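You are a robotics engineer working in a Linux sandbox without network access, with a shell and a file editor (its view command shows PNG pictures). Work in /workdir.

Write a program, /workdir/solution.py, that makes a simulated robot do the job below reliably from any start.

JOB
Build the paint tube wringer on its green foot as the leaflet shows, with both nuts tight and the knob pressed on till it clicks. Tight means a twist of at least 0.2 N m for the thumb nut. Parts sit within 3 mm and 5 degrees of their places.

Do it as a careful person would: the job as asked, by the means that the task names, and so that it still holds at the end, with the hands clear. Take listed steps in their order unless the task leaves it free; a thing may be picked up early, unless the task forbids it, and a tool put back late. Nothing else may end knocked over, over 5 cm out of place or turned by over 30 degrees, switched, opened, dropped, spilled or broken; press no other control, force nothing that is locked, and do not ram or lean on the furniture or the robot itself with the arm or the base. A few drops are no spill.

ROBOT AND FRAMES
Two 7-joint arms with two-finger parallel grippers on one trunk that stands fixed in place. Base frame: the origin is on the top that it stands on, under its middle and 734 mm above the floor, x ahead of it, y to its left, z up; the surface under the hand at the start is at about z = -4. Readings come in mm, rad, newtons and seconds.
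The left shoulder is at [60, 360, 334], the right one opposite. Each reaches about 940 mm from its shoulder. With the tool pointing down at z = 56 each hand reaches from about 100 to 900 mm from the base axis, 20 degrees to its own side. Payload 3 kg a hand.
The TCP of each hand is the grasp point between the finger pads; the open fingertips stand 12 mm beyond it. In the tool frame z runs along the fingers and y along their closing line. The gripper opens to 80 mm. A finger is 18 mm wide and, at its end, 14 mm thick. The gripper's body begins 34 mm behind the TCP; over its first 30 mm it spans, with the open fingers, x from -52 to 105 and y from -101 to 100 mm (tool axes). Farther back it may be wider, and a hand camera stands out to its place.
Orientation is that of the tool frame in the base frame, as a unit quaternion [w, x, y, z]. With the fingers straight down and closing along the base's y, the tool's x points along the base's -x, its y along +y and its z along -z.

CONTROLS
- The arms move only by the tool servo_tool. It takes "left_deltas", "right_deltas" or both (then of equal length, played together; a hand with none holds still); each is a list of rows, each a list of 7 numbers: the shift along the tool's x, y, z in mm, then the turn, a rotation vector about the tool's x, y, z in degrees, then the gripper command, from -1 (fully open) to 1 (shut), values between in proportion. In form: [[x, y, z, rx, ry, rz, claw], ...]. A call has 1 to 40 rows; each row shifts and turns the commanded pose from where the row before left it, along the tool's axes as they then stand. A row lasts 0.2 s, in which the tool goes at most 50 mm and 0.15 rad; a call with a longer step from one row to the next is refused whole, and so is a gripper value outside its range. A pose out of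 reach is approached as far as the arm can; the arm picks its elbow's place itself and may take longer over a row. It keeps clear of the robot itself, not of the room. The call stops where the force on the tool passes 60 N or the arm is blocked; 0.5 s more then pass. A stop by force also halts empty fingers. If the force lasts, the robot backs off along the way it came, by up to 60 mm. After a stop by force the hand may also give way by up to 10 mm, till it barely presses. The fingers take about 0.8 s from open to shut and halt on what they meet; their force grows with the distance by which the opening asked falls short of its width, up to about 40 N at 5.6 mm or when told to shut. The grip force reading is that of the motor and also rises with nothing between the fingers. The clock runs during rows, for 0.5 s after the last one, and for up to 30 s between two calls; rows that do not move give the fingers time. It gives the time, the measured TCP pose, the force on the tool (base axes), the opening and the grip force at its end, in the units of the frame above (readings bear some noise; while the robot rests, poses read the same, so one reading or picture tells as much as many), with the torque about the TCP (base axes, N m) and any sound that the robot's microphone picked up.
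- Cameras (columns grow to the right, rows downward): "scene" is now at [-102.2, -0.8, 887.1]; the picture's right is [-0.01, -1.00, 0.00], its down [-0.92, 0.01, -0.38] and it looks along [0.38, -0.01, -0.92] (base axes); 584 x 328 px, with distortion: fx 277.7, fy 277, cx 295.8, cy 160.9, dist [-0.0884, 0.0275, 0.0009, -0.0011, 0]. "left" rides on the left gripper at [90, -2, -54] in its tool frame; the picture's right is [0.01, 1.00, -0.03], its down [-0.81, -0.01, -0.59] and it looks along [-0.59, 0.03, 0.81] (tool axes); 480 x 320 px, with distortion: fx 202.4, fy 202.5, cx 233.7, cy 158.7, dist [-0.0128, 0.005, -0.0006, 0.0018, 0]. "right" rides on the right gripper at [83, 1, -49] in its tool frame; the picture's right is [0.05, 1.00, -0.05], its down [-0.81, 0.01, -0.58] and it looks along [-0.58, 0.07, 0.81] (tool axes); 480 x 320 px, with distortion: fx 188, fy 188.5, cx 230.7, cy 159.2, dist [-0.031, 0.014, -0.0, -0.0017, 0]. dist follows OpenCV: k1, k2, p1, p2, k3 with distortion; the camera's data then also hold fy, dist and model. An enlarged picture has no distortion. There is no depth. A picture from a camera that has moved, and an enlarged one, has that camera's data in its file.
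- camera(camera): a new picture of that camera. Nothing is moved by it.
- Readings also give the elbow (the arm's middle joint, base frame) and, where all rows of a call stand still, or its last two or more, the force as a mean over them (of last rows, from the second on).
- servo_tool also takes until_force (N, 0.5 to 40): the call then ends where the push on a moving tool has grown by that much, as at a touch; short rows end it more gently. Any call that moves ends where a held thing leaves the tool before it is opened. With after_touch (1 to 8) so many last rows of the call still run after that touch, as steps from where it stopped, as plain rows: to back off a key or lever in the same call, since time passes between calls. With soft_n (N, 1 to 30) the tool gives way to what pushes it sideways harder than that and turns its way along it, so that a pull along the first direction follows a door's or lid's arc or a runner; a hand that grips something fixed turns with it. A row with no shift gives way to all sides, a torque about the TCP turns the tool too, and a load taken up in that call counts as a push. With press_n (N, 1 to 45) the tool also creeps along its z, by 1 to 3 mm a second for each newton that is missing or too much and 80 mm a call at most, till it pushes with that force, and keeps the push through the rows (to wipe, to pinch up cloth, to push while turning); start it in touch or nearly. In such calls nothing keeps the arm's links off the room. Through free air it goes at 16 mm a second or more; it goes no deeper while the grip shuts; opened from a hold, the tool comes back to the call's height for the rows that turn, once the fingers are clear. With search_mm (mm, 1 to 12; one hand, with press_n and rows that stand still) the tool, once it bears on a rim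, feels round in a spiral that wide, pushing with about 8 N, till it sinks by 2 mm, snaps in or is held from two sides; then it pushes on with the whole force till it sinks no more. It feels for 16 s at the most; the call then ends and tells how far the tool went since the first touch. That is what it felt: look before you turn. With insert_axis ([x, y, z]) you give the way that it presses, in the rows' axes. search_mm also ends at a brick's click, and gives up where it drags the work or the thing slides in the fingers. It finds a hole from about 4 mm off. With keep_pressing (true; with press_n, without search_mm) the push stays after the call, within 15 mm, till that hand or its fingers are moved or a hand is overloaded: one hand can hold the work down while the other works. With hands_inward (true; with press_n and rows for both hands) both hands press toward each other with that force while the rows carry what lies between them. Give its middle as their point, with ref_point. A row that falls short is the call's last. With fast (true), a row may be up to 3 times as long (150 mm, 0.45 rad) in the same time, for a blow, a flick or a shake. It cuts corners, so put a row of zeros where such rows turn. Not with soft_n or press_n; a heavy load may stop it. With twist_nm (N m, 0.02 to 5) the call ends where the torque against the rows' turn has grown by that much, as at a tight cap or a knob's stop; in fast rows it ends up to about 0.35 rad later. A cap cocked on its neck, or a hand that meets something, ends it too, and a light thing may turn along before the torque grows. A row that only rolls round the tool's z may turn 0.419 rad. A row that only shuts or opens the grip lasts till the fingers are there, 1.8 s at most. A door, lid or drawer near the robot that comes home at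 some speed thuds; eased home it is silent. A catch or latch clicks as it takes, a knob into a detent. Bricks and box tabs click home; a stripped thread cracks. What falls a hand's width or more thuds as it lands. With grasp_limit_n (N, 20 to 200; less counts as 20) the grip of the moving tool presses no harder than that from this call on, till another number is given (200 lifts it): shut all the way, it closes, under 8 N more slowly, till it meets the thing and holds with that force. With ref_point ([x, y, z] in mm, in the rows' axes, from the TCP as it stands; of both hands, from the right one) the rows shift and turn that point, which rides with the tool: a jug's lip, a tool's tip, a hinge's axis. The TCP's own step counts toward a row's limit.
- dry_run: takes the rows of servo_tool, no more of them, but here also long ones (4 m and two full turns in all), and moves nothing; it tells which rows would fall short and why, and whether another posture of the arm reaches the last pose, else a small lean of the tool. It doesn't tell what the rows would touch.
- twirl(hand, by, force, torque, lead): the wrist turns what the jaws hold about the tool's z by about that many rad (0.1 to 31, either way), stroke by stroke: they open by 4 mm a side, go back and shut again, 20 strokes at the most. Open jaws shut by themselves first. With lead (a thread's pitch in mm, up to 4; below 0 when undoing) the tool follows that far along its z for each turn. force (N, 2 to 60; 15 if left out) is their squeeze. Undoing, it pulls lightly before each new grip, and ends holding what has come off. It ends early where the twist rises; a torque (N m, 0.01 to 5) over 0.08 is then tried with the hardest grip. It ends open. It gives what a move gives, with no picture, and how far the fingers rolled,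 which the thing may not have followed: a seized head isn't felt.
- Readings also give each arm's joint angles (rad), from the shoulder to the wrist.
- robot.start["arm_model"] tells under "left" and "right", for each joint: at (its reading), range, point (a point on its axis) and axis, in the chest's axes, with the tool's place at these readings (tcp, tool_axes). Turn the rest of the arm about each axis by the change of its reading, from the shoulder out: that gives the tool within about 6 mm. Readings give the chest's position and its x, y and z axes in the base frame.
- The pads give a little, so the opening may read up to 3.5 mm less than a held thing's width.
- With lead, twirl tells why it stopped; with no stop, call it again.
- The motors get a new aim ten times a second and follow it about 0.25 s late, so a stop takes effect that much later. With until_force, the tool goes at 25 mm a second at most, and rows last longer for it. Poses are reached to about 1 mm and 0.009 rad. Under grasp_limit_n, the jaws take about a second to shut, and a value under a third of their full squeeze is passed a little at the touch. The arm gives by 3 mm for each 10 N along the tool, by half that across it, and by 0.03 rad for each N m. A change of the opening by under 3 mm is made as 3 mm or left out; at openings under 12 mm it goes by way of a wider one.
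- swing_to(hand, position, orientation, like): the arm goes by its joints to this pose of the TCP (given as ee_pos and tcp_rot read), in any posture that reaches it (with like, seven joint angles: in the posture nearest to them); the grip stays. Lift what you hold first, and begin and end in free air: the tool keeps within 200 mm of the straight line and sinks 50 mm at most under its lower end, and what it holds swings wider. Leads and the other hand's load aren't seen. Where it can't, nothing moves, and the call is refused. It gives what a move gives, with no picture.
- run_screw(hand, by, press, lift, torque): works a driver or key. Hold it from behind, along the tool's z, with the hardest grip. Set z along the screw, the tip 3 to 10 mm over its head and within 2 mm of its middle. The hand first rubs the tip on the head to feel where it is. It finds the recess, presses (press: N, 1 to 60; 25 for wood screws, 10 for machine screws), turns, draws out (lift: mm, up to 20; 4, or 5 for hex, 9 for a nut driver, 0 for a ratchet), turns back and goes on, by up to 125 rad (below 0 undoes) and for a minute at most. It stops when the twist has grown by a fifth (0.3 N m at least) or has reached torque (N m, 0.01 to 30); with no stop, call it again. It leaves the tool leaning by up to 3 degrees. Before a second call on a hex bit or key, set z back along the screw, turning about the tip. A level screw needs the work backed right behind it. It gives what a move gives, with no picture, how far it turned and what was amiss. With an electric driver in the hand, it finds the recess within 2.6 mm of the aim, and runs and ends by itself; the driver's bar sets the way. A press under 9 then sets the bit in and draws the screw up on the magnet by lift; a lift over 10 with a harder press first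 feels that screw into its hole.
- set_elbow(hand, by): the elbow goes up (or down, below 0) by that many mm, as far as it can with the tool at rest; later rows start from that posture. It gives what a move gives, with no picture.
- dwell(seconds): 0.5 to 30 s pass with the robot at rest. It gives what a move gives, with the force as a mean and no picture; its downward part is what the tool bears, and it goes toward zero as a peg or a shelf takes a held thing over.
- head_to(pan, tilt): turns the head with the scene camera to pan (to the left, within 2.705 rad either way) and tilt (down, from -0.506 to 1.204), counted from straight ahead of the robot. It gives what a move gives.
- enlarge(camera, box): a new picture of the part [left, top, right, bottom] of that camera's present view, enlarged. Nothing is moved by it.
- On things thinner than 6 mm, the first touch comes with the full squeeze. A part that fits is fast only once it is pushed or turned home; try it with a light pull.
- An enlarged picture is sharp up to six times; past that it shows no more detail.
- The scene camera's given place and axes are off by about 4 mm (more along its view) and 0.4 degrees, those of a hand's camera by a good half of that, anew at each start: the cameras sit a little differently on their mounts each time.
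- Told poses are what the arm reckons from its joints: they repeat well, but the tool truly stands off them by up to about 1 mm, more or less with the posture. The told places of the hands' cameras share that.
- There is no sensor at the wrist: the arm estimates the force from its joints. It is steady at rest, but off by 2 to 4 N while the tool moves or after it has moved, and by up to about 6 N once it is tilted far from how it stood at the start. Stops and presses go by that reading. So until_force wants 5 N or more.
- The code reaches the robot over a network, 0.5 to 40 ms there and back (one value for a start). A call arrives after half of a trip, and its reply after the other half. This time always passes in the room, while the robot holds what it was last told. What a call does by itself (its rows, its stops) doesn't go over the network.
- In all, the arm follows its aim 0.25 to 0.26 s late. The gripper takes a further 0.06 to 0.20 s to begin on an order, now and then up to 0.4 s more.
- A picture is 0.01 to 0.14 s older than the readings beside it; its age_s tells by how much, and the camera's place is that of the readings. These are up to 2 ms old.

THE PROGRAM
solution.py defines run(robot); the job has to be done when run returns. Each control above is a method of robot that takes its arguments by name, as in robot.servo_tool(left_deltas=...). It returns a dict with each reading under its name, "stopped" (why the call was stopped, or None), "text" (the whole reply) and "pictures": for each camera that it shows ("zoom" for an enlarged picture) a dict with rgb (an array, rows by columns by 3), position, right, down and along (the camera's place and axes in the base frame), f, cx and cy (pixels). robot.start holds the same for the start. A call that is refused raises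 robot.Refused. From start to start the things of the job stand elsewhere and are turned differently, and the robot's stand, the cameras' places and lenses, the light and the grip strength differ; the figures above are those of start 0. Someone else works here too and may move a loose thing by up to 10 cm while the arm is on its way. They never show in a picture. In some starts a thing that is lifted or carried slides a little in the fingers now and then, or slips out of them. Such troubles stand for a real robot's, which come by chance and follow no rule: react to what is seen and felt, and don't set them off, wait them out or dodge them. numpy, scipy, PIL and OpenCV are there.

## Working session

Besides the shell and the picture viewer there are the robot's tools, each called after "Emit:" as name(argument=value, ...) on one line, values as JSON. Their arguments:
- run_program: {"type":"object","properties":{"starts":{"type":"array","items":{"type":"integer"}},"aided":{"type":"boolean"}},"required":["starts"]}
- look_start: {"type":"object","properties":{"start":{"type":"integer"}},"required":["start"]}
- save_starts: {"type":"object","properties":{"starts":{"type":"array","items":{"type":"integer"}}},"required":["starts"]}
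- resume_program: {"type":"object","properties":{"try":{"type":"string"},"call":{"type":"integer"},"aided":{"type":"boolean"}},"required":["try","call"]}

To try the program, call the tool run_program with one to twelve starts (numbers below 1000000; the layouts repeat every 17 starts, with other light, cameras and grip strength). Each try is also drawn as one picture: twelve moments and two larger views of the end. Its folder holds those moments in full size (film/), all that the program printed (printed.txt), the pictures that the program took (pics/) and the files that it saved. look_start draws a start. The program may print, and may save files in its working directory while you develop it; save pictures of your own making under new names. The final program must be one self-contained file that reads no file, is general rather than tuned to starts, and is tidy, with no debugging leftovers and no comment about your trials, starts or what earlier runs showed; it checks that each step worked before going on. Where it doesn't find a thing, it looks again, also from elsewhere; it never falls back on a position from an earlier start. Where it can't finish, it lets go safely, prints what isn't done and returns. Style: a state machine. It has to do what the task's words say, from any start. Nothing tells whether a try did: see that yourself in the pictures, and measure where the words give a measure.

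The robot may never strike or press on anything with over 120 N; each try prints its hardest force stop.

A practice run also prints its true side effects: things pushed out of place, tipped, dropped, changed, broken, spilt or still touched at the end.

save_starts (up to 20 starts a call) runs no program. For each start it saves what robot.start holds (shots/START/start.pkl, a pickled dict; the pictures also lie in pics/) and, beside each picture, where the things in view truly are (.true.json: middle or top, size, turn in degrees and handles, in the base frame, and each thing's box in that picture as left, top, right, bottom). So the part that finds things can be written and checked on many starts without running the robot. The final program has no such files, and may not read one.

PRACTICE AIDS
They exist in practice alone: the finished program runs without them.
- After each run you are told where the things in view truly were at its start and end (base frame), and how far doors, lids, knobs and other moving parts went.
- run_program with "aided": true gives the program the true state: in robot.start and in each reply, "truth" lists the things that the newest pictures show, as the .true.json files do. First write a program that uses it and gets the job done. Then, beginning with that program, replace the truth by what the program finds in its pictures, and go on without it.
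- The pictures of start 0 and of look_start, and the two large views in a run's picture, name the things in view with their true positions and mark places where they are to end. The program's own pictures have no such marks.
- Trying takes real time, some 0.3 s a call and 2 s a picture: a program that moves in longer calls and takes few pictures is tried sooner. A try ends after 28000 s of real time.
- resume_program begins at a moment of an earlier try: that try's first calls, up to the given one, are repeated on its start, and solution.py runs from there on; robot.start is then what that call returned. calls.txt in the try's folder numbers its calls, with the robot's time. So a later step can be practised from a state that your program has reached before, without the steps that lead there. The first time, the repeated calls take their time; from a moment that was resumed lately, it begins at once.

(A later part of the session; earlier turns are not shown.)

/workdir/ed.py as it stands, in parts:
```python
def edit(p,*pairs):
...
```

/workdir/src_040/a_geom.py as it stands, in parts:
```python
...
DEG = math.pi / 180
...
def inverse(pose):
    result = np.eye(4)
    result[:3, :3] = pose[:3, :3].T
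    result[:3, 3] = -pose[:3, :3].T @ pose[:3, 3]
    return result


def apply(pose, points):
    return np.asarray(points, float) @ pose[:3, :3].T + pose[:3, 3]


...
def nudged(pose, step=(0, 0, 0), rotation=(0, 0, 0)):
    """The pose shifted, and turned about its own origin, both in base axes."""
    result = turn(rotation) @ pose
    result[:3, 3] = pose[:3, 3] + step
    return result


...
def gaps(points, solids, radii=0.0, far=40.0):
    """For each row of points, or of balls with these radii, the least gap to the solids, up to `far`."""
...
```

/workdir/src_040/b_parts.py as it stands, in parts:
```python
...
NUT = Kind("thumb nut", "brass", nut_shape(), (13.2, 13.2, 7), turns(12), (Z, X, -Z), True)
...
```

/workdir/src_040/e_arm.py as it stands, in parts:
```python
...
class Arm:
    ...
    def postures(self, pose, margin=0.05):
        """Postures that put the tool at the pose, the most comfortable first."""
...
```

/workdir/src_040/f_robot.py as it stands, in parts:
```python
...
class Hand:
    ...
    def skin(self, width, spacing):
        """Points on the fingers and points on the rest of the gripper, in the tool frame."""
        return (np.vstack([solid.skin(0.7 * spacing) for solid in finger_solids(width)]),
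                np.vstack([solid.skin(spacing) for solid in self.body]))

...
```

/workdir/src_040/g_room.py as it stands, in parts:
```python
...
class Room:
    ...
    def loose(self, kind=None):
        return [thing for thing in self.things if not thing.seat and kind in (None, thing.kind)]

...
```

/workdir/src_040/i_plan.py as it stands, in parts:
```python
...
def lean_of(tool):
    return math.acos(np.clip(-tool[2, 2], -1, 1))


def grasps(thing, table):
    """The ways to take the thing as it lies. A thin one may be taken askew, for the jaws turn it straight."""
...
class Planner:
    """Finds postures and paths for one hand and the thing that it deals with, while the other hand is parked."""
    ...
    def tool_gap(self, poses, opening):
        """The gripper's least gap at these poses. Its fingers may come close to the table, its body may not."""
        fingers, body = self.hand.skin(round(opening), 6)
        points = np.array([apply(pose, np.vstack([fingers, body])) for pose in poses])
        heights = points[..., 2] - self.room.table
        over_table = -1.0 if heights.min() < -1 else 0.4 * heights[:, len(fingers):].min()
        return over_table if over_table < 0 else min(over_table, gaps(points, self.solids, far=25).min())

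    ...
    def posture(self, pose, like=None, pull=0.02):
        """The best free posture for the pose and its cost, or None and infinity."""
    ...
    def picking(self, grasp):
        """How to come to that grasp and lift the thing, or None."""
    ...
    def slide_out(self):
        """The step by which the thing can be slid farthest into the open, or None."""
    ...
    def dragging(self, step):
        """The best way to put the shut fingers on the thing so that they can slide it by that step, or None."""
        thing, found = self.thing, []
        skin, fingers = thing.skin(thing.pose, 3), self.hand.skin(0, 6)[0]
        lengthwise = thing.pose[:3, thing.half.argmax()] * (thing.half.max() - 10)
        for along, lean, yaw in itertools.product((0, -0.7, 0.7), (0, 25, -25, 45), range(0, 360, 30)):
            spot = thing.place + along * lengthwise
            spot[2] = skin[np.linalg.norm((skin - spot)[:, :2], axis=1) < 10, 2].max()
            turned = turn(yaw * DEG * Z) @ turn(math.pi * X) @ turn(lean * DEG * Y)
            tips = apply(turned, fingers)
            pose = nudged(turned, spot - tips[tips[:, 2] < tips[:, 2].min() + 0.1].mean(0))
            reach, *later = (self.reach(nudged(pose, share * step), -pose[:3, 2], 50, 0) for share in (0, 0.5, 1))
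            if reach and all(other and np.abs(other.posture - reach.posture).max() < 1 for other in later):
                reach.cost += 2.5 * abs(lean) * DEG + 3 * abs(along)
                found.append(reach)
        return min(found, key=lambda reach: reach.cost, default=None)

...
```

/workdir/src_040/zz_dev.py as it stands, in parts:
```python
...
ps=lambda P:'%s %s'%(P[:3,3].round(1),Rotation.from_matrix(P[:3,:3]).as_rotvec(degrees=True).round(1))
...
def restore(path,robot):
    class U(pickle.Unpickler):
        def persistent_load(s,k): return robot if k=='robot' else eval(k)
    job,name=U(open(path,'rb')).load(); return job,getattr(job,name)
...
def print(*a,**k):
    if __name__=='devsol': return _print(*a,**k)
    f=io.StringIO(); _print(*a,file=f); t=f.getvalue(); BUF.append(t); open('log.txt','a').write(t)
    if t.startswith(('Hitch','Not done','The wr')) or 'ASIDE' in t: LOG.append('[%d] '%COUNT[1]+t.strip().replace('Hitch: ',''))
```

```bash
cd /workdir; sed -n 305,335p runs/040_start72/log.txt | cut -c1-200; ls runs/040_start72/job*.pkl | tail -20; cat src/b_parts.py
```

```text
[431 751s] choose
[431 753s] approach left thumb nut [ 106. -209.   -1.] left cost 7.0 lean 15
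[437 760s] inspect
   135 part thumb nut d [ 1.3 -0.8  1.2] [-0.1  0.1 -1.6] sup 0.94/71 0.931
[439 761s] grasp
   136 near thumb nut d [0.1 0.1 0.1] [-0.1 -0.   0.6] sup 0.91/77 
[445 767s] carry
   137 held thumb nut d [-0.7  0.3  0. ] [0.2 0.  0.2] sup 0.86/65 -2.07
   DROP thumb nut [-35. -45. 142.]
    heard: thud
Hitch: the thumb nut slipped out of the fingers.
[450 773s] recover
[452 774s] survey
   138 scan_black knob [338.9  24.4  20. ] [-67.1 -70.1 -67.7] sup 0.36/112 [0.25 0.  ]
   139 scan_black knob [338.2  24.5  20.4] [-67.1 -70.  -67.8] sup 0.31/111 [0.22 1.  ]
   140 scan_black knob [312.7 651.3  18.9] [-171.7   11.7   23.5] sup 0.59/129 [0.47 0.  ]
   141 scan_brass thumb nut [115.7  -4.8  -1.8] [179.1  17.3  -0. ] sup 0.89/70 [0.72 1.  ]
   142 scan_black knob [338.6  24.4  20.1] [-67.2 -70.  -67.8] sup 0.31/112 [0.22 1.  ]
[463 782s] choose
[463 785s] reconsider
   143 part thumb nut d [ 1.5 -1.4  1.3] [ 0.3 -0.5  1.4] sup 0.95/89 0.951
Hitch: no hand can get at the thumb nut.
[469 792s] recover
[470 793s] choose
[470 797s] drag
Hitch: no hand has room over the thumb nut.
[470 802s] recover
[471 807s] choose
[471 811s] reconsider
   144 part thumb nut d [ 0.1  0.2 -0.5] [-0.1  0.2  0.6] sup 0.94/88 0.942
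Hitch: no hand can get at the thumb nut.
runs/040_start72/job0450.pkl
runs/040_start72/job0452.pkl
runs/040_start72/job0463.pkl
runs/040_start72/job0469.pkl
runs/040_start72/job0470.pkl
runs/040_start72/job0471.pkl
runs/040_start72/job0475.pkl
runs/040_start72/job0476.pkl
runs/040_start72/job0477.pkl
runs/040_start72/job0481.pkl
runs/040_start72/job0482.pkl
runs/040_start72/job0483.pkl
runs/040_start72/job0487.pkl
runs/040_start72/job0488.pkl
runs/040_start72/job0489.pkl
runs/040_start72/job0493.pkl
runs/040_start72/job0494.pkl
runs/040_start72/job0495.pkl
runs/040_start72/job0499.pkl
runs/040_start72/job0500.pkl

# ---------------------------------------------------------------------------------------- the kit
# Sizes are those of a kit of scale 1; the scale of the kit at hand is measured.
# The foot's frame lies on its top face, with x away from the label.

POST_X, POST_Y, POST_RADIUS, POST_TOP, STUD_TOP = 15.0, 51.5, 4.0, 88.0, 104.0
FOOT_HALF = (57.0, 64.5, 6.0)
HOLE_RADIUS, GROOVE_RADIUS, SHAFT_RADIUS = 4.6, 5.4, 5.0


def foot_shape():
    x, y, z = FOOT_HALF
    shape = Shape([box((-x, -y, -2 * z), (x, y, 0))], 3.0)
    shape.rectangle(-x, x, -y, y, -0.3)
    shape.rectangle(-x, x, -y, y, -2 * z)
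    shape.rectangle(-52, -36, -35, 35, 0.7)
    for ahead, left in itertools.product((-1, 1), repeat=2):
        shape.arc((ahead * 46, left * 53.5, 3), 4.1)
        x, y = ahead * POST_X, left * POST_Y
        shape.solids.append(rod(x, y, POST_RADIUS, 0, POST_TOP - 2))
        shape.lathe(x, y, (8, POST_RADIUS), (POST_TOP - 2, POST_RADIUS))
        if ahead == left:
            shape.lathe(x, y, (POST_TOP - 2, POST_RADIUS), (POST_TOP, 2.5))
            shape.arc((x, y, POST_TOP), 2.5)
        else:
            shape.solids.append(rod(x, y, 3, POST_TOP - 3, STUD_TOP - 1.5))
            shape.lathe(x, y, (POST_TOP, 3), (STUD_TOP - 1.5, 3), (STUD_TOP, 2))
            shape.arc((x, y, STUD_TOP), 2)
    return shape


def block_shape(z, groove_above, groove_below):
    x, y, r = 22.85, 6.85, GROOVE_RADIUS
    shape = Shape([box((-x, -y, -z), (-r, y, z)), box((r, -y, -z), (x, y, z)),
                   box((-x, -y, r * groove_below - z), (x, y, z - r * groove_above))], 2.0)
    for side, grooved in ((1, groove_above), (-1, groove_below)):
        shape.bore(side * POST_X, 0, HOLE_RADIUS, z)
        for start, end in ((-x, -r), (r, x)) if grooved else ((-x, x),):
            shape.rectangle(start, end, -y, y, side * z)
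        for face in (-1, 1):
            shape.line((side * x, face * y, -z), (side * x, face * y, z))
            if grooved:
                shape.arc((0, face * y, side * z), r, X, -side * Z, 0, math.pi)
    return shape


def plate_shape():
    shape = Shape([box((-23.85, -61.85, -3.85), (23.85, 61.85, 3.85))], 3.0)
    for z in (-3.85, 3.85):
        shape.rectangle(-23.85, 23.85, -61.85, 61.85, z)
        for x, y in itertools.product((-POST_X, POST_X), (-POST_Y, POST_Y)):
            shape.arc((x, y, z), HOLE_RADIUS)
    return shape


def roller_shape(rim, *ends):
    """Each end is the shaft's length and the chamfers that it may have.

    The body's flanks count for less, as each flute looks like one.
    """
    shape = Shape([rod(0, 0, 13.7, -42.5, 42.5), rod(0, 0, rim, -43.5, 43.5)], 2.5, clarity=0.75)
    shape.lathe(0, 0, (-42.5, 14.25), (42.5, 14.25), weight=0.7)
    for side, (tip, *cuts) in zip((-1, 1), ends):
        shape.solids.append(rod(0, 0, SHAFT_RADIUS, 0, side * (tip - min(cuts))))
        shape.lathe(0, 0, (side * 43.5, SHAFT_RADIUS), (side * (tip - max(cuts)), SHAFT_RADIUS), weight=1.5)
        for z, radius in [(43.5, rim), (43.5, SHAFT_RADIUS)] + [(tip, SHAFT_RADIUS - cut) for cut in cuts]:
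            shape.arc((0, 0, side * z), radius)
        shape.arc((0, 0, side * 42.5), 13.75, seen_from=-side * Z)
    return shape


def nut_shape():
    shape = Shape([rod(0, 0, 13.05, -3, 7), rod(0, 0, 7.0, -7, 0)], 2.0)
    for z in (-3, 7):
        shape.line(*[(13.5 * math.cos(a), 13.5 * math.sin(a), z) for a in np.arange(15, 376, 30) * DEG])
    for z in (-7, 7):
        shape.arc((0, 0, z), 3.35)
    for z, a in itertools.product((-7, -3), np.arange(8) * 45 * DEG):
        shape.arc((0, 0, z), 7.0, X, Y, a - 22.5 * DEG, a + 22.5 * DEG, seen_from=(math.cos(a), math.sin(a), 0))
    return shape


def knob_shape():
    shape = Shape([rod(0, 0, 19.3, -15, 5), rod(0, 0, 11.65, 0, 15)], 2.0, clarity=0.75)
    shape.lathe(0, 0, (-13.5, 20.65), (5.1, 20.65), (9, 11.65), (15, 11.65))
    for z, radius in ((15, 11.65), (15, 5.0), (9, 11.65), (5.1, 20.4), (-14.7, 19.3)):
        shape.arc((0, 0, z), radius)
    return shape


def leaflet_shape():
    """The sheet with its ruled panels; x runs up the sheet from the middle of its lower edge."""
    shape = Shape([box((0, -210, -60), (298, 210, 0))], 9.0)
    shape.rectangle(0, 298, -210, 210, 0)
    for x in (4, 91, 178.5, 266.5):
        shape.line((x, -201.5, 0), (x, 201.5, 0))
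    for y, start, end in ((201.5, 4, 266), (100.7, 4, 266), (0, 91, 266), (-50.4, 4, 91), (-100.7, 91, 266),
                          (-201.5, 4, 266)):
        shape.line((start, y, 0), (end, y, 0))
    return shape


def pads_shape(width):
    """The finger pads, in the tool frame."""
    shape = Shape([], 0.8)
    for side in (-1, 1):
        for line in (((8.76, 9.28, -5.2), (8.76, 9.28, 7)), ((7.8, 8.31, -5.91), (-7.8, 8.31, -5.91)),
                     ((-8.76, 8, -5.91), (-8.76, -0.2, -5.91), (-3, -0.2, -5.91)), ((7, 0.5, 10.64), (7, 7, 10.64))):
            shape.line(*[(x, side * (width / 2 + y), z) for x, y, z in line])
    return shape


def finger_solids(width):
    """The fingers, in the tool frame."""
    pieces = ((8.8, 0, 14, -6, 11.7), (10, 8, 21, -16, -6), (10.5, 12, 26, -34, -16))
    return [box((-x, side * (width / 2 + inner), back), (x, side * (width / 2 + outer), front))
            for side in (-1, 1) for x, inner, outer, back, front in pieces]


def gripper_solids(camera):
    """The gripper's body, its side box and cable, the wrist, and the camera on its stalk, in the tool frame."""
    return [box((-21, -102, -60), (21, 102, -34)), box((-26, -102, -105), (26, 102, -60)),
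            box((-52, -16, -80), (-20, 16, -44)), box((-15, -98, -130), (15, 98, -105)), rod(0, 0, 47, -170, -105),
            Solid(shift(55, 0, -84) @ turn(-25 * DEG * Y), (38, 9, 8)),
            box((-16, -16, -34), (16, 16, -1)).moved(camera)]


@dataclass(eq=False)
class Kind:
    """A kind of part."""
    name: str
    colour: str
    shape: Shape
    half: tuple                 # half sizes of the body that is gripped
    symmetries: list            # turns that leave it looking and working the same
    ups: tuple                  # its own directions that may point up at rest, the usual one first
    is_round: bool = False
    grip_z: float = 0.0         # where along its own z the pads take it
    grip_depth: float = 99.0    # the middle of the pads stays within this of its top
    overhang: float = 0.0       # the fingers go this much deeper where it lies high over the table
    levels: tuple = (0, 9)      # heights over the table at which it is looked for, the usual one first


def turns(count, flips=False):
    about_z = [turn(Z * 2 * math.pi * k / count) for k in range(count)]
    return about_z + [pose @ turn(X * math.pi) for pose in about_z if flips]


LEAFLET = leaflet_shape()
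FOOT = Kind("foot", "green", foot_shape(), FOOT_HALF, turns(1), (Z,))
SADDLE = Kind("brass saddle", "brass", block_shape(14.85, True, False), (23, 7, 15), turns(2), (Z, Y, -Z, X),
              grip_depth=4)
SPACER = Kind("spacer block", "black", block_shape(14.85, True, True), (23, 7, 15), turns(2, True), (Z, Y, X),
              grip_depth=4)
TOP_BLOCK = Kind("top block", "red", block_shape(9.85, False, True), (23, 7, 10), turns(2), (Z, Y, -Z, X),
                 grip_depth=6)
DRIVE_ROLLER = Kind("drive roller", "blue", roller_shape(12.8, (60, 0), (84, 1.5)), (13.7, 13.7, 43), turns(24), (X,),
                    True, grip_depth=11.7, levels=(8, 0))
TOP_ROLLER = Kind("top roller", "steel", roller_shape(12.4, (60, 0, 1.1), (60, 0, 1.1)), (13.7, 13.7, 43),
                  turns(24, True), (X,), True, grip_depth=11.7, levels=(8, 0))
PLATE = Kind("bridge plate", "green", plate_shape(), (24, 62, 4), turns(2, True), (Z,), overhang=4.5,
             levels=(18, 8, 0))
NUT = Kind("thumb nut", "brass", nut_shape(), (13.2, 13.2, 7), turns(12), (Z, X, -Z), True)
KNOB = Kind("knob", "black", knob_shape(), (20.3, 20.3, 15), turns(24), (X, Z, -Z), True, grip_z=-5, levels=(9, 0))


@dataclass(eq=False)
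class Seat:
    """Where a part belongs, in the foot's frame."""
    name: str
    kind: Kind
    pose: np.ndarray
    travel: float               # from where the part first meets the posts or the shaft
    may_slide: float = 0.0      # the posts guide it well enough to be let go this far above its place
    way: tuple = (0, 0, 1)      # the side from which it comes


def leaflet_seats():
    """The seats in the order of the leaflet's steps."""
    sides = (("right", -1), ("left", 1))
    to_right = turn(X * math.pi / 2)

    def blocks(kind, bottom):
        return [Seat(f"{name} {kind.name}", kind, shift(0, side * POST_Y, bottom + kind.half[2]),
                     STUD_TOP - bottom, POST_TOP - bottom - 15) for name, side in sides]

    def roller(kind, height):
        return Seat(kind.name, kind, shift(z=height) @ to_right, STUD_TOP - height + SHAFT_RADIUS)

    nuts = [Seat(f"{name} {NUT.name}", NUT, shift(-side * POST_X, side * POST_Y, 95), STUD_TOP - POST_TOP)
            for name, side in sides]
    return [*blocks(SADDLE, 0), roller(DRIVE_ROLLER, 30), *blocks(SPACER, 30), roller(TOP_ROLLER, 60),
            *blocks(TOP_BLOCK, 60), Seat(PLATE.name, PLATE, shift(z=84), STUD_TOP - 80), *nuts,
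            Seat(KNOB.name, KNOB, shift(0, -79.3, 30) @ inverse(to_right), 21, way=(0, -1, 0))]


SEATS = leaflet_seats()
```

```bash
cd /workdir; ls runs/040_start72/film | tail -5; ls runs/040_start72/*.png runs/040_start72/*.txt; cat src/a_geom.py
```

```text
07_304s.png
08_377s.png
09_465s.png
10_747s.png
11_796s.png
runs/040_start72/calls.txt
runs/040_start72/film.png
runs/040_start72/log.txt
runs/040_start72/printed.txt
"""Builds the paint tube wringer on its green foot.

The parts are found by colour, measured by fitting edge models to enlarged pictures, and moved along
paths that are checked against a model of the scene. A state machine takes them in the leaflet's order.
Lengths are in mm and angles in rad; a pose is a 4 x 4 matrix in the base frame unless said otherwise.
"""
import contextlib
import copy
import functools
import itertools
import math
import re
from dataclasses import dataclass

import cv2
import numpy as np
from scipy import ndimage
from scipy.sparse.csgraph import dijkstra
from scipy.spatial.transform import Rotation

HANDS = ("left", "right")
X, Y, Z = np.eye(3)
DEG = math.pi / 180


# ---------------------------------------------------------------------------------------- geometry

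def shift(x=0.0, y=0.0, z=0.0):
    pose = np.eye(4)
    pose[:3, 3] = x, y, z
    return pose


def turn(vector):
    pose = np.eye(4)
    pose[:3, :3] = cv2.Rodrigues(np.asarray(vector, float))[0]
    return pose


def frame(axes, origin=(0, 0, 0)):
    """The pose with these axes as its columns, made exactly orthogonal."""
    u, _, vt = np.linalg.svd(np.asarray(axes, float))
    pose = shift(*origin)
    pose[:3, :3] = u @ vt
    return pose


def inverse(pose):
    result = np.eye(4)
    result[:3, :3] = pose[:3, :3].T
    result[:3, 3] = -pose[:3, :3].T @ pose[:3, 3]
    return result


def apply(pose, points):
    return np.asarray(points, float) @ pose[:3, :3].T + pose[:3, 3]


def unit(vectors):
    return vectors / (np.linalg.norm(vectors, axis=-1, keepdims=True) + 1e-12)


def turn_between(a, b):
    """The rotation vector, in base axes, that turns pose a as pose b is turned."""
    return Rotation.from_matrix(b[:3, :3] @ a[:3, :3].T).as_rotvec()


def nudged(pose, step=(0, 0, 0), rotation=(0, 0, 0)):
    """The pose shifted, and turned about its own origin, both in base axes."""
    result = turn(rotation) @ pose
    result[:3, 3] = pose[:3, 3] + step
    return result


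def distance(a, b):
    return float(np.linalg.norm(a[:3, 3] - b[:3, 3]))


def angle_between(a, b):
    return float(np.linalg.norm(turn_between(a, b)))


class Solid:
    """A box or, if round, a cylinder about its z, given by its middle's pose and its half sizes."""

    def __init__(self, pose, half, is_round=False, berth=0.0):
        self.pose, self.half, self.is_round, self.berth = pose, np.asarray(half, float), is_round, berth

    def moved(self, pose):
        return Solid(pose @ self.pose, self.half, self.is_round)

    def local(self, points):
        return (points - self.pose[:3, 3]) @ self.pose[:3, :3]

    def gap(self, points):
        """Signed distance of the points from the surface, less the berth that it has to be given."""
        p = np.abs(self.local(points))
        if self.is_round:
            q = np.stack([np.hypot(p[..., 0], p[..., 1]), p[..., 2]], -1) - self.half[1:]
        else:
            q = p - self.half
        return np.linalg.norm(np.maximum(q, 0), axis=-1) + np.minimum(q.max(-1), 0) - self.berth

    def corners(self):
        return apply(self.pose, self.half * list(itertools.product((-1, 1), repeat=3)))

    def skin(self, spacing):
        """Points all over the surface."""
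        ticks = [np.linspace(-1, 1, math.ceil(2 * half / spacing) + 1) for half in self.half]
        grid = np.stack(np.meshgrid(*ticks), -1).reshape(-1, 3)
        grid = grid[np.abs(grid).max(1) == 1]
        if self.is_round:
            grid[:, :2] = unit(grid[:, :2]) * np.abs(grid[:, :2]).max(1, keepdims=True)
        return apply(self.pose, grid * self.half)

    def hides(self, eye, points, grow):
        """Which of the points the solid, grown by that much, hides from the eye."""
        half = np.maximum(self.half + grow, 1e-3)
        start = self.local(eye)
        ray = self.local(points) - start + 1e-9
        low, high = (-half - start) / ray, (half - start) / ray
        enter, leave = np.minimum(low, high), np.maximum(low, high)
        if self.is_round:
            a, b = (ray[:, :2] ** 2).sum(1), ray[:, :2] @ start[:2]
            root = np.sqrt(np.maximum(b * b - a * (start[:2] @ start[:2] - half[0] ** 2), 0))
            enter[:, 0], leave[:, 0] = (-b - root) / a, (-b + root) / a
        return np.maximum(enter.max(1), 0) < np.minimum(leave.min(1), 1)


class Ball(Solid):
    def __init__(self, x, y, z, radius):
        super().__init__(shift(x, y, z), [radius] * 3)

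    def gap(self, points):
        return np.linalg.norm(points - self.pose[:3, 3], axis=-1) - self.half[0]

    def hides(self, eye, points, grow):
        ray = points - eye
        share = np.clip(ray @ (self.pose[:3, 3] - eye) / (ray * ray).sum(1), 0, 1)
        return self.gap(eye + share[:, None] * ray) < grow


def box(low, high, berth=0.0):
    low, high = np.asarray(low, float), np.asarray(high, float)
    return Solid(shift(*(low + high) / 2), np.abs(high - low) / 2, False, berth)


def rod(x, y, radius, bottom, top, berth=0.0):
    return Solid(shift(x, y, (bottom + top) / 2), (radius, radius, abs(top - bottom) / 2), True, berth)


def gaps(points, solids, radii=0.0, far=40.0):
    """For each row of points, or of balls with these radii, the least gap to the solids, up to `far`."""
    flat = points.reshape(-1, 3)
    reach = float(far + np.max(radii))
    found = np.full(len(flat), reach)
    low, high = flat.min(0), flat.max(0)
    for solid in solids:
        middle, extent = solid.pose[:3, 3], np.abs(solid.pose[:3, :3]) @ solid.half + reach + solid.berth
        if (middle + extent > low).all() and (middle - extent < high).all():
            near = np.flatnonzero(np.abs(flat[:, 2] - middle[2]) < extent[2])
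            near = near[(np.abs(flat[near, :2] - middle[:2]) < extent[:2]).all(1)]
            found[near] = np.minimum(found[near], solid.gap(flat[near]))
    return np.minimum((found.reshape(points.shape[:-1]) - radii).min(-1), far)


def in_sight(eye, points, solids, grow=0.5):
    """Which of the points none of the solids hides from the eye."""
    return ~np.any([np.zeros(len(points), bool)] + [solid.hides(eye, points, grow) for solid in solids], axis=0)


class Shape:
    """A rigid thing in its own frame: its solids, and points along the edges that show in a picture."""

    def __init__(self, solids, spacing, clarity=1.0):
        self.solids, self.spacing = solids, spacing
        self.clarity = clarity              # under 1 where flutes or a shine blur the edges
        self.edges = np.zeros((0, 9))       # point, tangent, the side from which alone it shows or zeros
        self.flanks = np.zeros((0, 5))      # point on an axis along z, radius, growth of the radius
        self.bores = np.zeros((0, 4))       # holes along z to see through: x, y, radius, half their length

    def steps(self, length, least=2):
        count = max(least, round(length / self.spacing))
        return (np.arange(count) + 0.5) / count

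    def line(self, *corners):
        for a, b in zip(np.array(corners, float), np.array(corners[1:], float)):
            t = self.steps(np.linalg.norm(b - a))[:, None]
            self.edges = np.vstack([self.edges, np.hstack([a + t * (b - a), unit(b - a) + 0 * t, 0 * t * a])])

    def rectangle(self, x0, x1, y0, y1, z):
        self.line((x0, y0, z), (x1, y0, z), (x1, y1, z), (x0, y1, z), (x0, y0, z))

    def arc(self, middle, radius, u=X, v=Y, start=0.0, end=2 * math.pi, seen_from=(0, 0, 0)):
        angle = start + (end - start) * self.steps(radius * (end - start), round(2.5 * (end - start)))[:, None]
        points = middle + radius * (np.cos(angle) * u + np.sin(angle) * v)
        tangents = np.cos(angle) * v - np.sin(angle) * u
        self.edges = np.vstack([self.edges, np.hstack([points, tangents, 0 * points + seen_from])])

    def bore(self, x, y, radius, half):
        self.bores = np.vstack([self.bores, (x, y, radius, half)])
        for z in (-half, half):
            self.arc((x, y, z), radius)

    def lathe(self, x, y, *profile, weight=1.0):
        """The outline of a turned surface, from (z, radius) pairs."""
        for (z0, r0), (z1, r1) in zip(profile, profile[1:]):
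            rows = [(x, y, z0 + t * (z1 - z0), r0 + t * (r1 - r0), (r1 - r0) / (z1 - z0))
                    for t in self.steps(weight * abs(z1 - z0))]
            self.flanks = np.vstack([self.flanks, rows])

    def scaled(self, factor):
        result = Shape([Solid(nudged(s.pose, (factor - 1) * s.pose[:3, 3]), factor * s.half, s.is_round)
                        for s in self.solids], self.spacing, self.clarity)
        result.edges = self.edges * ([factor] * 3 + [1] * 6)
        result.flanks = self.flanks * ([factor] * 4 + [1])
        result.bores = self.bores * factor
        return result

    def at(self, pose):
        return [solid.moved(pose) for solid in self.solids]

    def outline(self, eye):
        """Points and tangents of the edges that show from the eye, all in the shape's frame."""
        middle, radius, growth = self.flanks[:, :3], self.flanks[:, 3], self.flanks[:, 4]
        sight = eye - middle
        cosine = (radius + growth * sight[:, 2]) / (np.hypot(sight[:, 0], sight[:, 1]) + 1e-9)
        rows = [self.edges[((eye - self.edges[:, :3]) * self.edges[:, 6:]).sum(1) >= 0, :6]]
        for side in (-1, 1):
            angle = np.arctan2(sight[:, 1], sight[:, 0]) + side * np.arccos(np.clip(cosine, -1, 1))
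            out = np.stack([np.cos(angle), np.sin(angle), 0 * angle], -1)
            flank = np.hstack([middle + radius[:, None] * out, unit(Z + growth[:, None] * out)])
            rows.append(flank[np.abs(cosine) < 1])
        rows = np.vstack(rows)
        points, sight = rows[:, :3], eye - rows[:, :3]
        shown = in_sight(eye, points, self.solids, -0.2)
        for x, y, radius, half in self.bores:
            ends = [points + sight * (z - points[:, 2:]) / (sight[:, 2:] + 1e-9) for z in (-half, half)]
            shown |= np.all([np.hypot(end[:, 0] - x, end[:, 1] - y) < radius + 0.01 for end in ends], axis=0)
        return points[shown], rows[shown, 3:]
```

View /workdir/runs/040_start72/film.png

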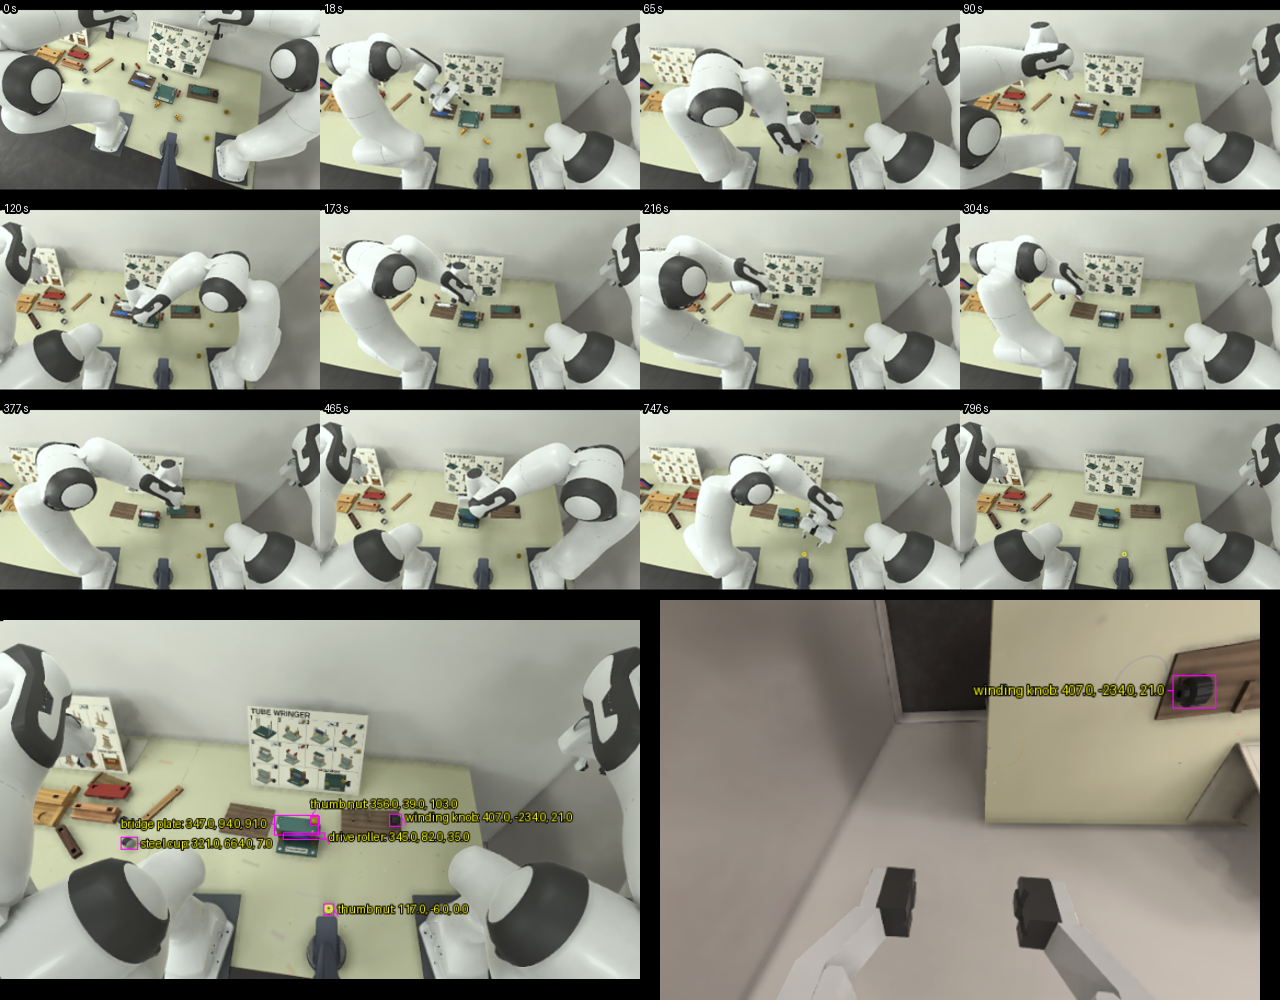

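```bash
cd /workdir; cat dev.py; cat > /tmp/a.py <<'E'
from dev import *
job,state=restore('runs/040_start72/job0470.pkl',None)
room=job.room; t=room.loose(NUT)[0]; print(ps(t.pose), room.table, room.scale)
for hand in room.hands:
    P=Planner(room,hand,t,0.4)
    n=0
    for g in grasps(t,room.table):
        pose=t.pose@inverse(g.before)
        gap=P.tool_gap([pose],g.opening); q,c=P.posture(pose)
        if gap>-3:
            r=P.picking(g)
            print(hand.name,'lean %.0f'%(lean_of(pose)/DEG),pose[:3,2].round(2),pose[:3,0].round(2),'gap %.1f'%gap,len(hand.arm.postures(pose)),c, r and r.cost)
E
python3 - < /tmp/a.py | awk 'NR%3==0' | head -70
```

```text
# offline access to the dev build (restore saved jobs)
import types,build
G={'__name__':'devsol'}
import sys
m=types.ModuleType('devsol'); sys.modules['devsol']=m
exec(compile(build.source(True),'solution.py','exec'),m.__dict__)
globals().update({k:v for k,v in m.__dict__.items() if not k.startswith('__')})
left lean 54 [-0.17  0.79 -0.59] [-0.13  0.57  0.81] gap -0.3 61 0.7206505409404833 None
left lean 31 [-0.1   0.51 -0.86] [ 0.19 -0.83 -0.52] gap -0.2 44 inf None
left lean 54 [ 0.18 -0.79 -0.59] [ 0.12 -0.58  0.81] gap -0.2 0 inf None
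left lean 54 [ 0.25  0.77 -0.58] [0.17 0.56 0.81] gap -1.0 62 1.9438088849130717 None
left lean 31 [ 0.16  0.49 -0.85] [-0.25 -0.81 -0.52] gap -0.4 32 inf None
left lean 54 [-0.24 -0.77 -0.59] [-0.18 -0.56  0.81] gap -0.1 65 2.6204664463029497 None
left lean 55 [ 0.6   0.55 -0.58] [0.43 0.39 0.81] gap -1.0 53 inf None
left lean 32 [ 0.39  0.35 -0.85] [-0.63 -0.58 -0.52] gap -1.0 29 inf None
left lean 54 [ 0.79  0.18 -0.58] [0.57 0.12 0.81] gap -1.0 49 inf None
left lean 31 [ 0.51  0.11 -0.85] [-0.83 -0.18 -0.52] gap -0.4 36 inf None
left lean 54 [-0.79 -0.17 -0.59] [-0.58 -0.13  0.8 ] gap -0.0 56 inf None
left lean 54 [ 0.78 -0.24 -0.58] [ 0.55 -0.18  0.81] gap -1.0 97 inf None
left lean 31 [ 0.5  -0.15 -0.85] [-0.81  0.26 -0.52] gap -0.2 186 inf None
left lean 54 [-0.77  0.25 -0.59] [-0.57  0.17  0.81] gap -0.1 45 0.1963197762310755 None
left lean 54 [ 0.55 -0.59 -0.59] [ 0.39 -0.44  0.81] gap -0.3 80 inf None
left lean 31 [ 0.35 -0.38 -0.86] [-0.57  0.64 -0.52] gap -0.0 80 inf None
left lean 54 [-0.54  0.6  -0.59] [-0.4   0.43  0.81] gap -0.2 53 0.20129815426060815 None
right lean 54 [-0.17  0.79 -0.59] [-0.13  0.57  0.81] gap -0.3 55 2.2139356892526 None
right lean 31 [-0.1   0.51 -0.86] [ 0.19 -0.83 -0.52] gap -0.1 95 inf None
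right lean 54 [ 0.18 -0.79 -0.59] [ 0.12 -0.58  0.81] gap -0.2 62 1.9107325047124906 None
right lean 54 [ 0.25  0.77 -0.58] [0.17 0.56 0.81] gap -1.0 0 inf None
right lean 31 [ 0.16  0.49 -0.85] [-0.25 -0.81 -0.52] gap -0.3 63 inf None
right lean 54 [-0.24 -0.77 -0.59] [-0.18 -0.56  0.81] gap -0.0 60 0.5578059280014849 None
right lean 55 [ 0.6   0.55 -0.58] [0.43 0.39 0.81] gap -1.0 95 inf None
right lean 32 [ 0.39  0.35 -0.85] [-0.63 -0.58 -0.52] gap -0.3 86 inf None
right lean 54 [ 0.79  0.18 -0.58] [0.57 0.12 0.81] gap -1.0 84 inf None
right lean 31 [ 0.51  0.11 -0.85] [-0.83 -0.18 -0.52] gap -0.3 158 inf None
right lean 54 [ 0.78 -0.24 -0.58] [ 0.55 -0.18  0.81] gap -1.0 52 inf None
right lean 31 [ 0.5  -0.15 -0.85] [-0.81  0.26 -0.52] gap -0.2 36 inf None
right lean 54 [-0.77  0.25 -0.59] [-0.57  0.17  0.81] gap -0.1 59 0.49792494949425664 None
right lean 54 [ 0.55 -0.59 -0.59] [ 0.39 -0.44  0.81] gap -0.3 56 inf None
right lean 31 [ 0.35 -0.38 -0.86] [-0.57  0.64 -0.52] gap -0.0 30 inf None
right lean 54 [-0.54  0.6  -0.59] [-0.4   0.43  0.81] gap -0.2 163 0.7583130214457363 None
```

```bash
cd /workdir; cat > /tmp/a.py <<'E'
from dev import *
job,state=restore('runs/040_start72/job0470.pkl',None)
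room=job.room; t=room.loose(NUT)[0]; print(ps(t.pose), room.table, room.scale)
hand=room.hands[0]
P=Planner(room,hand,t,0.4)
for g in grasps(t,room.table):
    pose=t.pose@inverse(g.before)
    if pose[0,2]>-0.2 or abs(g.before[0,3])>8: continue
    f,b=hand.skin(round(g.opening),6)
    print('lean %.0f'%(lean_of(pose)/DEG),pose[:3,2].round(2),pose[:3,0].round(2),[round(float(gaps(apply(pose,f),[s])),1) for s in room.stand[:3]],[round(float(gaps(apply(pose,b),[s])),1) for s in room.stand[:3]],'gap %.1f'%P.tool_gap([pose],g.opening), round(P.posture(pose)[1],1))
E
python3 - < /tmp/a.py | awk 'NR%2==1' | head -50
```

```text
[117.3  -6.3  -0.4] [-178.7  -19.5   -0.7] -9.013462822578537 1.0329485233946725
lean 44 [-0.2  -0.66 -0.72] [-0.22 -0.69  0.69] [2.2, 1.0, 40.0] [-30.9, -17.3, 40.0] gap -30.9 2.9
lean 49 [-0.22 -0.72 -0.66] [-0.2  -0.63  0.75] [3.2, 2.8, 40.0] [-27.4, -12.9, 40.0] gap -27.4 2.5
lean 54 [-0.24 -0.77 -0.59] [-0.18 -0.56  0.81] [4.1, 5.1, 40.0] [-24.0, -8.3, 40.0] gap -0.0 2.1
lean 20 [-0.26 -0.24 -0.94] [ 0.69  0.63 -0.35] [14.6, 0.7, 40.0] [3.6, -16.5, 40.0] gap -16.5 1.9
lean 25 [-0.32 -0.29 -0.9 ] [ 0.67  0.61 -0.43] [9.2, -0.2, 40.0] [1.2, -16.6, 40.0] gap -16.6 1.8
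lean 25 [-0.32 -0.29 -0.9 ] [ 0.67  0.61 -0.43] [4.3, -2.0, 40.0] [-5.0, -21.1, 40.0] gap -21.1 2.0
lean 30 [-0.37 -0.34 -0.86] [ 0.64  0.58 -0.51] [13.9, 4.7, 40.0] [11.0, -8.1, 40.0] gap -8.1 1.2
lean 29 [-0.36 -0.33 -0.87] [-0.64 -0.59  0.49] [14.0, 4.2, 40.0] [10.3, -28.6, 31.8] gap -28.6 1.4
lean 37 [-0.45 -0.41 -0.79] [-0.59 -0.53  0.61] [13.7, 8.6, 40.0] [16.2, -28.8, 36.9] gap -28.8 0.7
lean 43 [-0.51 -0.47 -0.73] [-0.54 -0.49  0.69] [13.6, 12.3, 40.0] [20.5, -23.8, 40.0] gap -23.8 0.5
lean 48 [-0.55 -0.51 -0.66] [-0.49 -0.45  0.75] [13.6, 15.3, 40.0] [24.1, -17.5, 40.0] gap -17.5 0.5
lean 53 [-0.59 -0.54 -0.59] [-0.44 -0.4   0.8 ] [13.7, 18.0, 40.0] [27.5, -10.0, 40.0] gap -10.0 1.1
lean 15 [-0.25 -0.05 -0.97] [ 0.95  0.21 -0.25] [30.5, 15.5, 40.0] [4.1, -19.9, 40.0] gap -19.9 1.8
lean 21 [-0.34 -0.07 -0.94] [ 0.91  0.2  -0.35] [23.8, 13.6, 40.0] [4.8, -19.7, 40.0] gap -19.7 1.5
lean 21 [-0.34 -0.07 -0.94] [ 0.91  0.2  -0.35] [17.6, 8.5, 40.0] [-1.1, -25.7, 40.0] gap -25.7 1.8
lean 26 [-0.42 -0.09 -0.9 ] [ 0.88  0.2  -0.43] [29.5, 22.0, 40.0] [16.6, -8.3, 40.0] gap -8.3 0.7
lean 31 [-0.5  -0.11 -0.86] [ 0.84  0.19 -0.51] [23.0, 19.6, 40.0] [16.8, -8.7, 40.0] gap -8.7 0.6
lean 15 [-0.25 -0.05 -0.97] [-0.95 -0.21  0.25] [24.4, 10.3, 40.0] [-4.2, -48.6, -16.5] gap -48.6 inf
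lean 15 [-0.25 -0.05 -0.97] [-0.95 -0.21  0.25] [30.5, 15.5, 40.0] [-4.2, -48.7, -14.2] gap -48.7 1.7
lean 30 [-0.48 -0.1  -0.87] [-0.85 -0.19  0.49] [29.2, 24.3, 40.0] [17.9, -38.0, 12.2] gap -38.0 0.3
lean 38 [-0.59 -0.13 -0.79] [-0.77 -0.17  0.61] [28.9, 28.1, 40.0] [27.6, -29.3, 27.3] gap -29.3 0.4
lean 44 [-0.67 -0.15 -0.73] [-0.71 -0.16  0.69] [28.8, 30.3, 40.0] [35.3, -23.8, 38.3] gap -23.8 1.0
lean 49 [-0.73 -0.16 -0.66] [-0.65 -0.14  0.75] [28.8, 32.1, 40.0] [40.0, -16.8, 40.0] gap -16.8 2.0
lean 54 [-0.79 -0.17 -0.59] [-0.58 -0.13  0.8 ] [28.9, 33.6, 40.0] [40.0, -6.9, 40.0] gap -6.9 inf
lean 15 [-0.24  0.08 -0.97] [ 0.92 -0.29 -0.25] [31.0, 15.5, 40.0] [4.4, -20.5, 40.0] gap -20.5 1.8
lean 21 [-0.33  0.11 -0.94] [ 0.89 -0.28 -0.35] [24.3, 13.5, 40.0] [5.0, -20.4, 40.0] gap -20.4 1.5
lean 21 [-0.33  0.11 -0.94] [ 0.89 -0.28 -0.35] [18.2, 8.4, 40.0] [-0.9, -26.2, 40.0] gap -26.2 1.8
lean 26 [-0.41  0.14 -0.9 ] [ 0.86 -0.27 -0.43] [30.0, 21.9, 40.0] [16.9, -9.3, 40.0] gap -9.3 0.8
lean 31 [-0.48  0.16 -0.86] [ 0.82 -0.26 -0.51] [23.6, 19.5, 40.0] [17.1, -9.6, 40.0] gap -9.6 0.6
lean 15 [-0.24  0.08 -0.97] [-0.92  0.29  0.25] [24.9, 10.3, 40.0] [-4.1, -48.8, -16.2] gap -48.8 inf
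lean 15 [-0.24  0.08 -0.97] [-0.92  0.29  0.25] [31.0, 15.5, 40.0] [-4.0, -48.5, -13.8] gap -48.5 1.7
lean 30 [-0.47  0.15 -0.87] [-0.83  0.26  0.49] [29.8, 24.2, 40.0] [17.8, -38.2, 13.1] gap -38.2 0.2
lean 38 [-0.58  0.19 -0.79] [-0.76  0.24  0.61] [29.4, 28.1, 40.0] [27.3, -29.4, 28.6] gap -29.4 0.2
lean 44 [-0.66  0.21 -0.72] [-0.69  0.21  0.69] [29.3, 30.3, 40.0] [35.1, -24.3, 39.6] gap -24.3 0.2
lean 49 [-0.71  0.23 -0.66] [-0.63  0.19  0.75] [29.3, 32.1, 40.0] [40.0, -16.5, 40.0] gap -16.5 0.2
lean 54 [-0.77  0.25 -0.59] [-0.57  0.17  0.81] [29.4, 33.3, 40.0] [40.0, -7.0, 40.0] gap -0.1 0.2
lean 21 [-0.23  0.27 -0.93] [ 0.63 -0.69 -0.36] [15.0, 2.0, 40.0] [5.4, -14.4, 40.0] gap -14.4 2.0
lean 26 [-0.29  0.33 -0.9 ] [ 0.61 -0.66 -0.44] [9.5, 0.6, 40.0] [3.0, -14.8, 40.0] gap -14.8 1.8
lean 26 [-0.29  0.33 -0.9 ] [ 0.61 -0.66 -0.44] [4.5, -1.9, 40.0] [-3.2, -18.9, 40.0] gap -18.9 inf
lean 31 [-0.34  0.38 -0.86] [ 0.58 -0.63 -0.51] [14.3, 7.0, 40.0] [12.8, -6.8, 40.0] gap -6.8 1.1
lean 30 [-0.33  0.37 -0.87] [-0.59  0.64  0.5 ] [14.4, 6.5, 40.0] [12.0, -31.6, 30.8] gap -31.6 1.0
lean 38 [-0.41  0.46 -0.79] [-0.54  0.58  0.61] [14.1, 11.3, 40.0] [17.9, -29.3, 37.0] gap -29.3 0.3
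lean 44 [-0.46  0.52 -0.72] [-0.49  0.53  0.69] [14.0, 15.0, 40.0] [22.3, -22.2, 40.0] gap -22.2 0.2
lean 49 [-0.5   0.56 -0.66] [-0.45  0.48  0.75] [14.0, 17.8, 40.0] [25.8, -15.7, 40.0] gap -15.7 0.2
lean 54 [-0.54  0.6  -0.59] [-0.4   0.43  0.81] [14.1, 20.3, 40.0] [29.3, -8.9, 40.0] gap -0.2 0.2
```

```bash
cd /workdir; cat > /tmp/e.py <<'E'
from ed import *
edit('i_plan.py',
("(0, 25, -25, 45), range(0, 360, 30))","(0, 25, -25, -37, 45, 57), range(0, 360, 30))"))
E
python3 - < /tmp/e.py; cat > /tmp/a.py <<'E'
from dev import *
job,state=restore('runs/040_start72/job0470.pkl',None)
room=job.room; t=room.loose(NUT)[0]; print(ps(t.pose), room.table, room.scale)
P0=t.pose.copy()
for dx in (-15,-10,-5,0,5,10,15):
  t.pose=nudged(P0,dx*X)
  for hand in room.hands:
    P=Planner(room,hand,t)
    step=P.slide_out(); t0=time.time(); r=P.dragging(step)
    print(dx,hand.name,step.round(),r and (round(r.cost,1),ps(r.pose),round(lean_of(r.pose)/DEG)),round(time.time()-t0), any(P.picking(g) for g in grasps(t,room.table)))
E
python3 - < /tmp/a.py
```

```text
[117.3  -6.3  -0.4] [-178.7  -19.5   -0.7] -9.013462822578537 1.0329485233946725
-15 left [ 97. -26.   0.] None 3 False
-15 right [ 97. -26.   0.] None 3 False
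-10 left [ 87. -50.   0.] None 3 False
-10 right [ 87. -50.   0.] None 4 False
-5 left [ 87. -50.   0.] (np.float64(9.3), '[119.1  -8.2  20.6] [ -32.1 -119.7  -17.4]', 57) 3 False
-5 right [ 87. -50.   0.] None 4 False
0 left [ 87. -50.   0.] (np.float64(5.8), '[121.6  -8.8  20.6] [ -32.1 -119.7  -17.4]', 57) 4 False
0 right [ 87. -50.   0.] (np.float64(8.2), '[119.8  -5.7  21.5] [170.7  -0.  -57.1]', 37) 4 False
5 left [ 87. -50.   0.] (np.float64(4.5), '[126.6  -8.8  20.6] [ -32.1 -119.7  -17.4]', 57) 4 True
5 right [ 87. -50.   0.] (np.float64(6.1), '[122.3  -6.3  21.5] [170.7  -0.  -57.1]', 37) 4 True
10 left [ 71. -71.   0.] (np.float64(4.5), '[131.6  -8.8  20.6] [ -32.1 -119.7  -17.4]', 57) 4 True
10 right [ 71. -71.   0.] (np.float64(6.1), '[127.3  -6.3  21.5] [170.7  -0.  -57.1]', 37) 4 True
15 left [ 71. -71.   0.] (np.float64(4.5), '[136.6  -8.8  20.6] [ -32.1 -119.7  -17.4]', 57) 4 True
15 right [ 71. -71.   0.] (np.float64(4.9), '[136.6  -8.8  20.6] [ -32.1 -119.7  -17.4]', 57) 4 True
```

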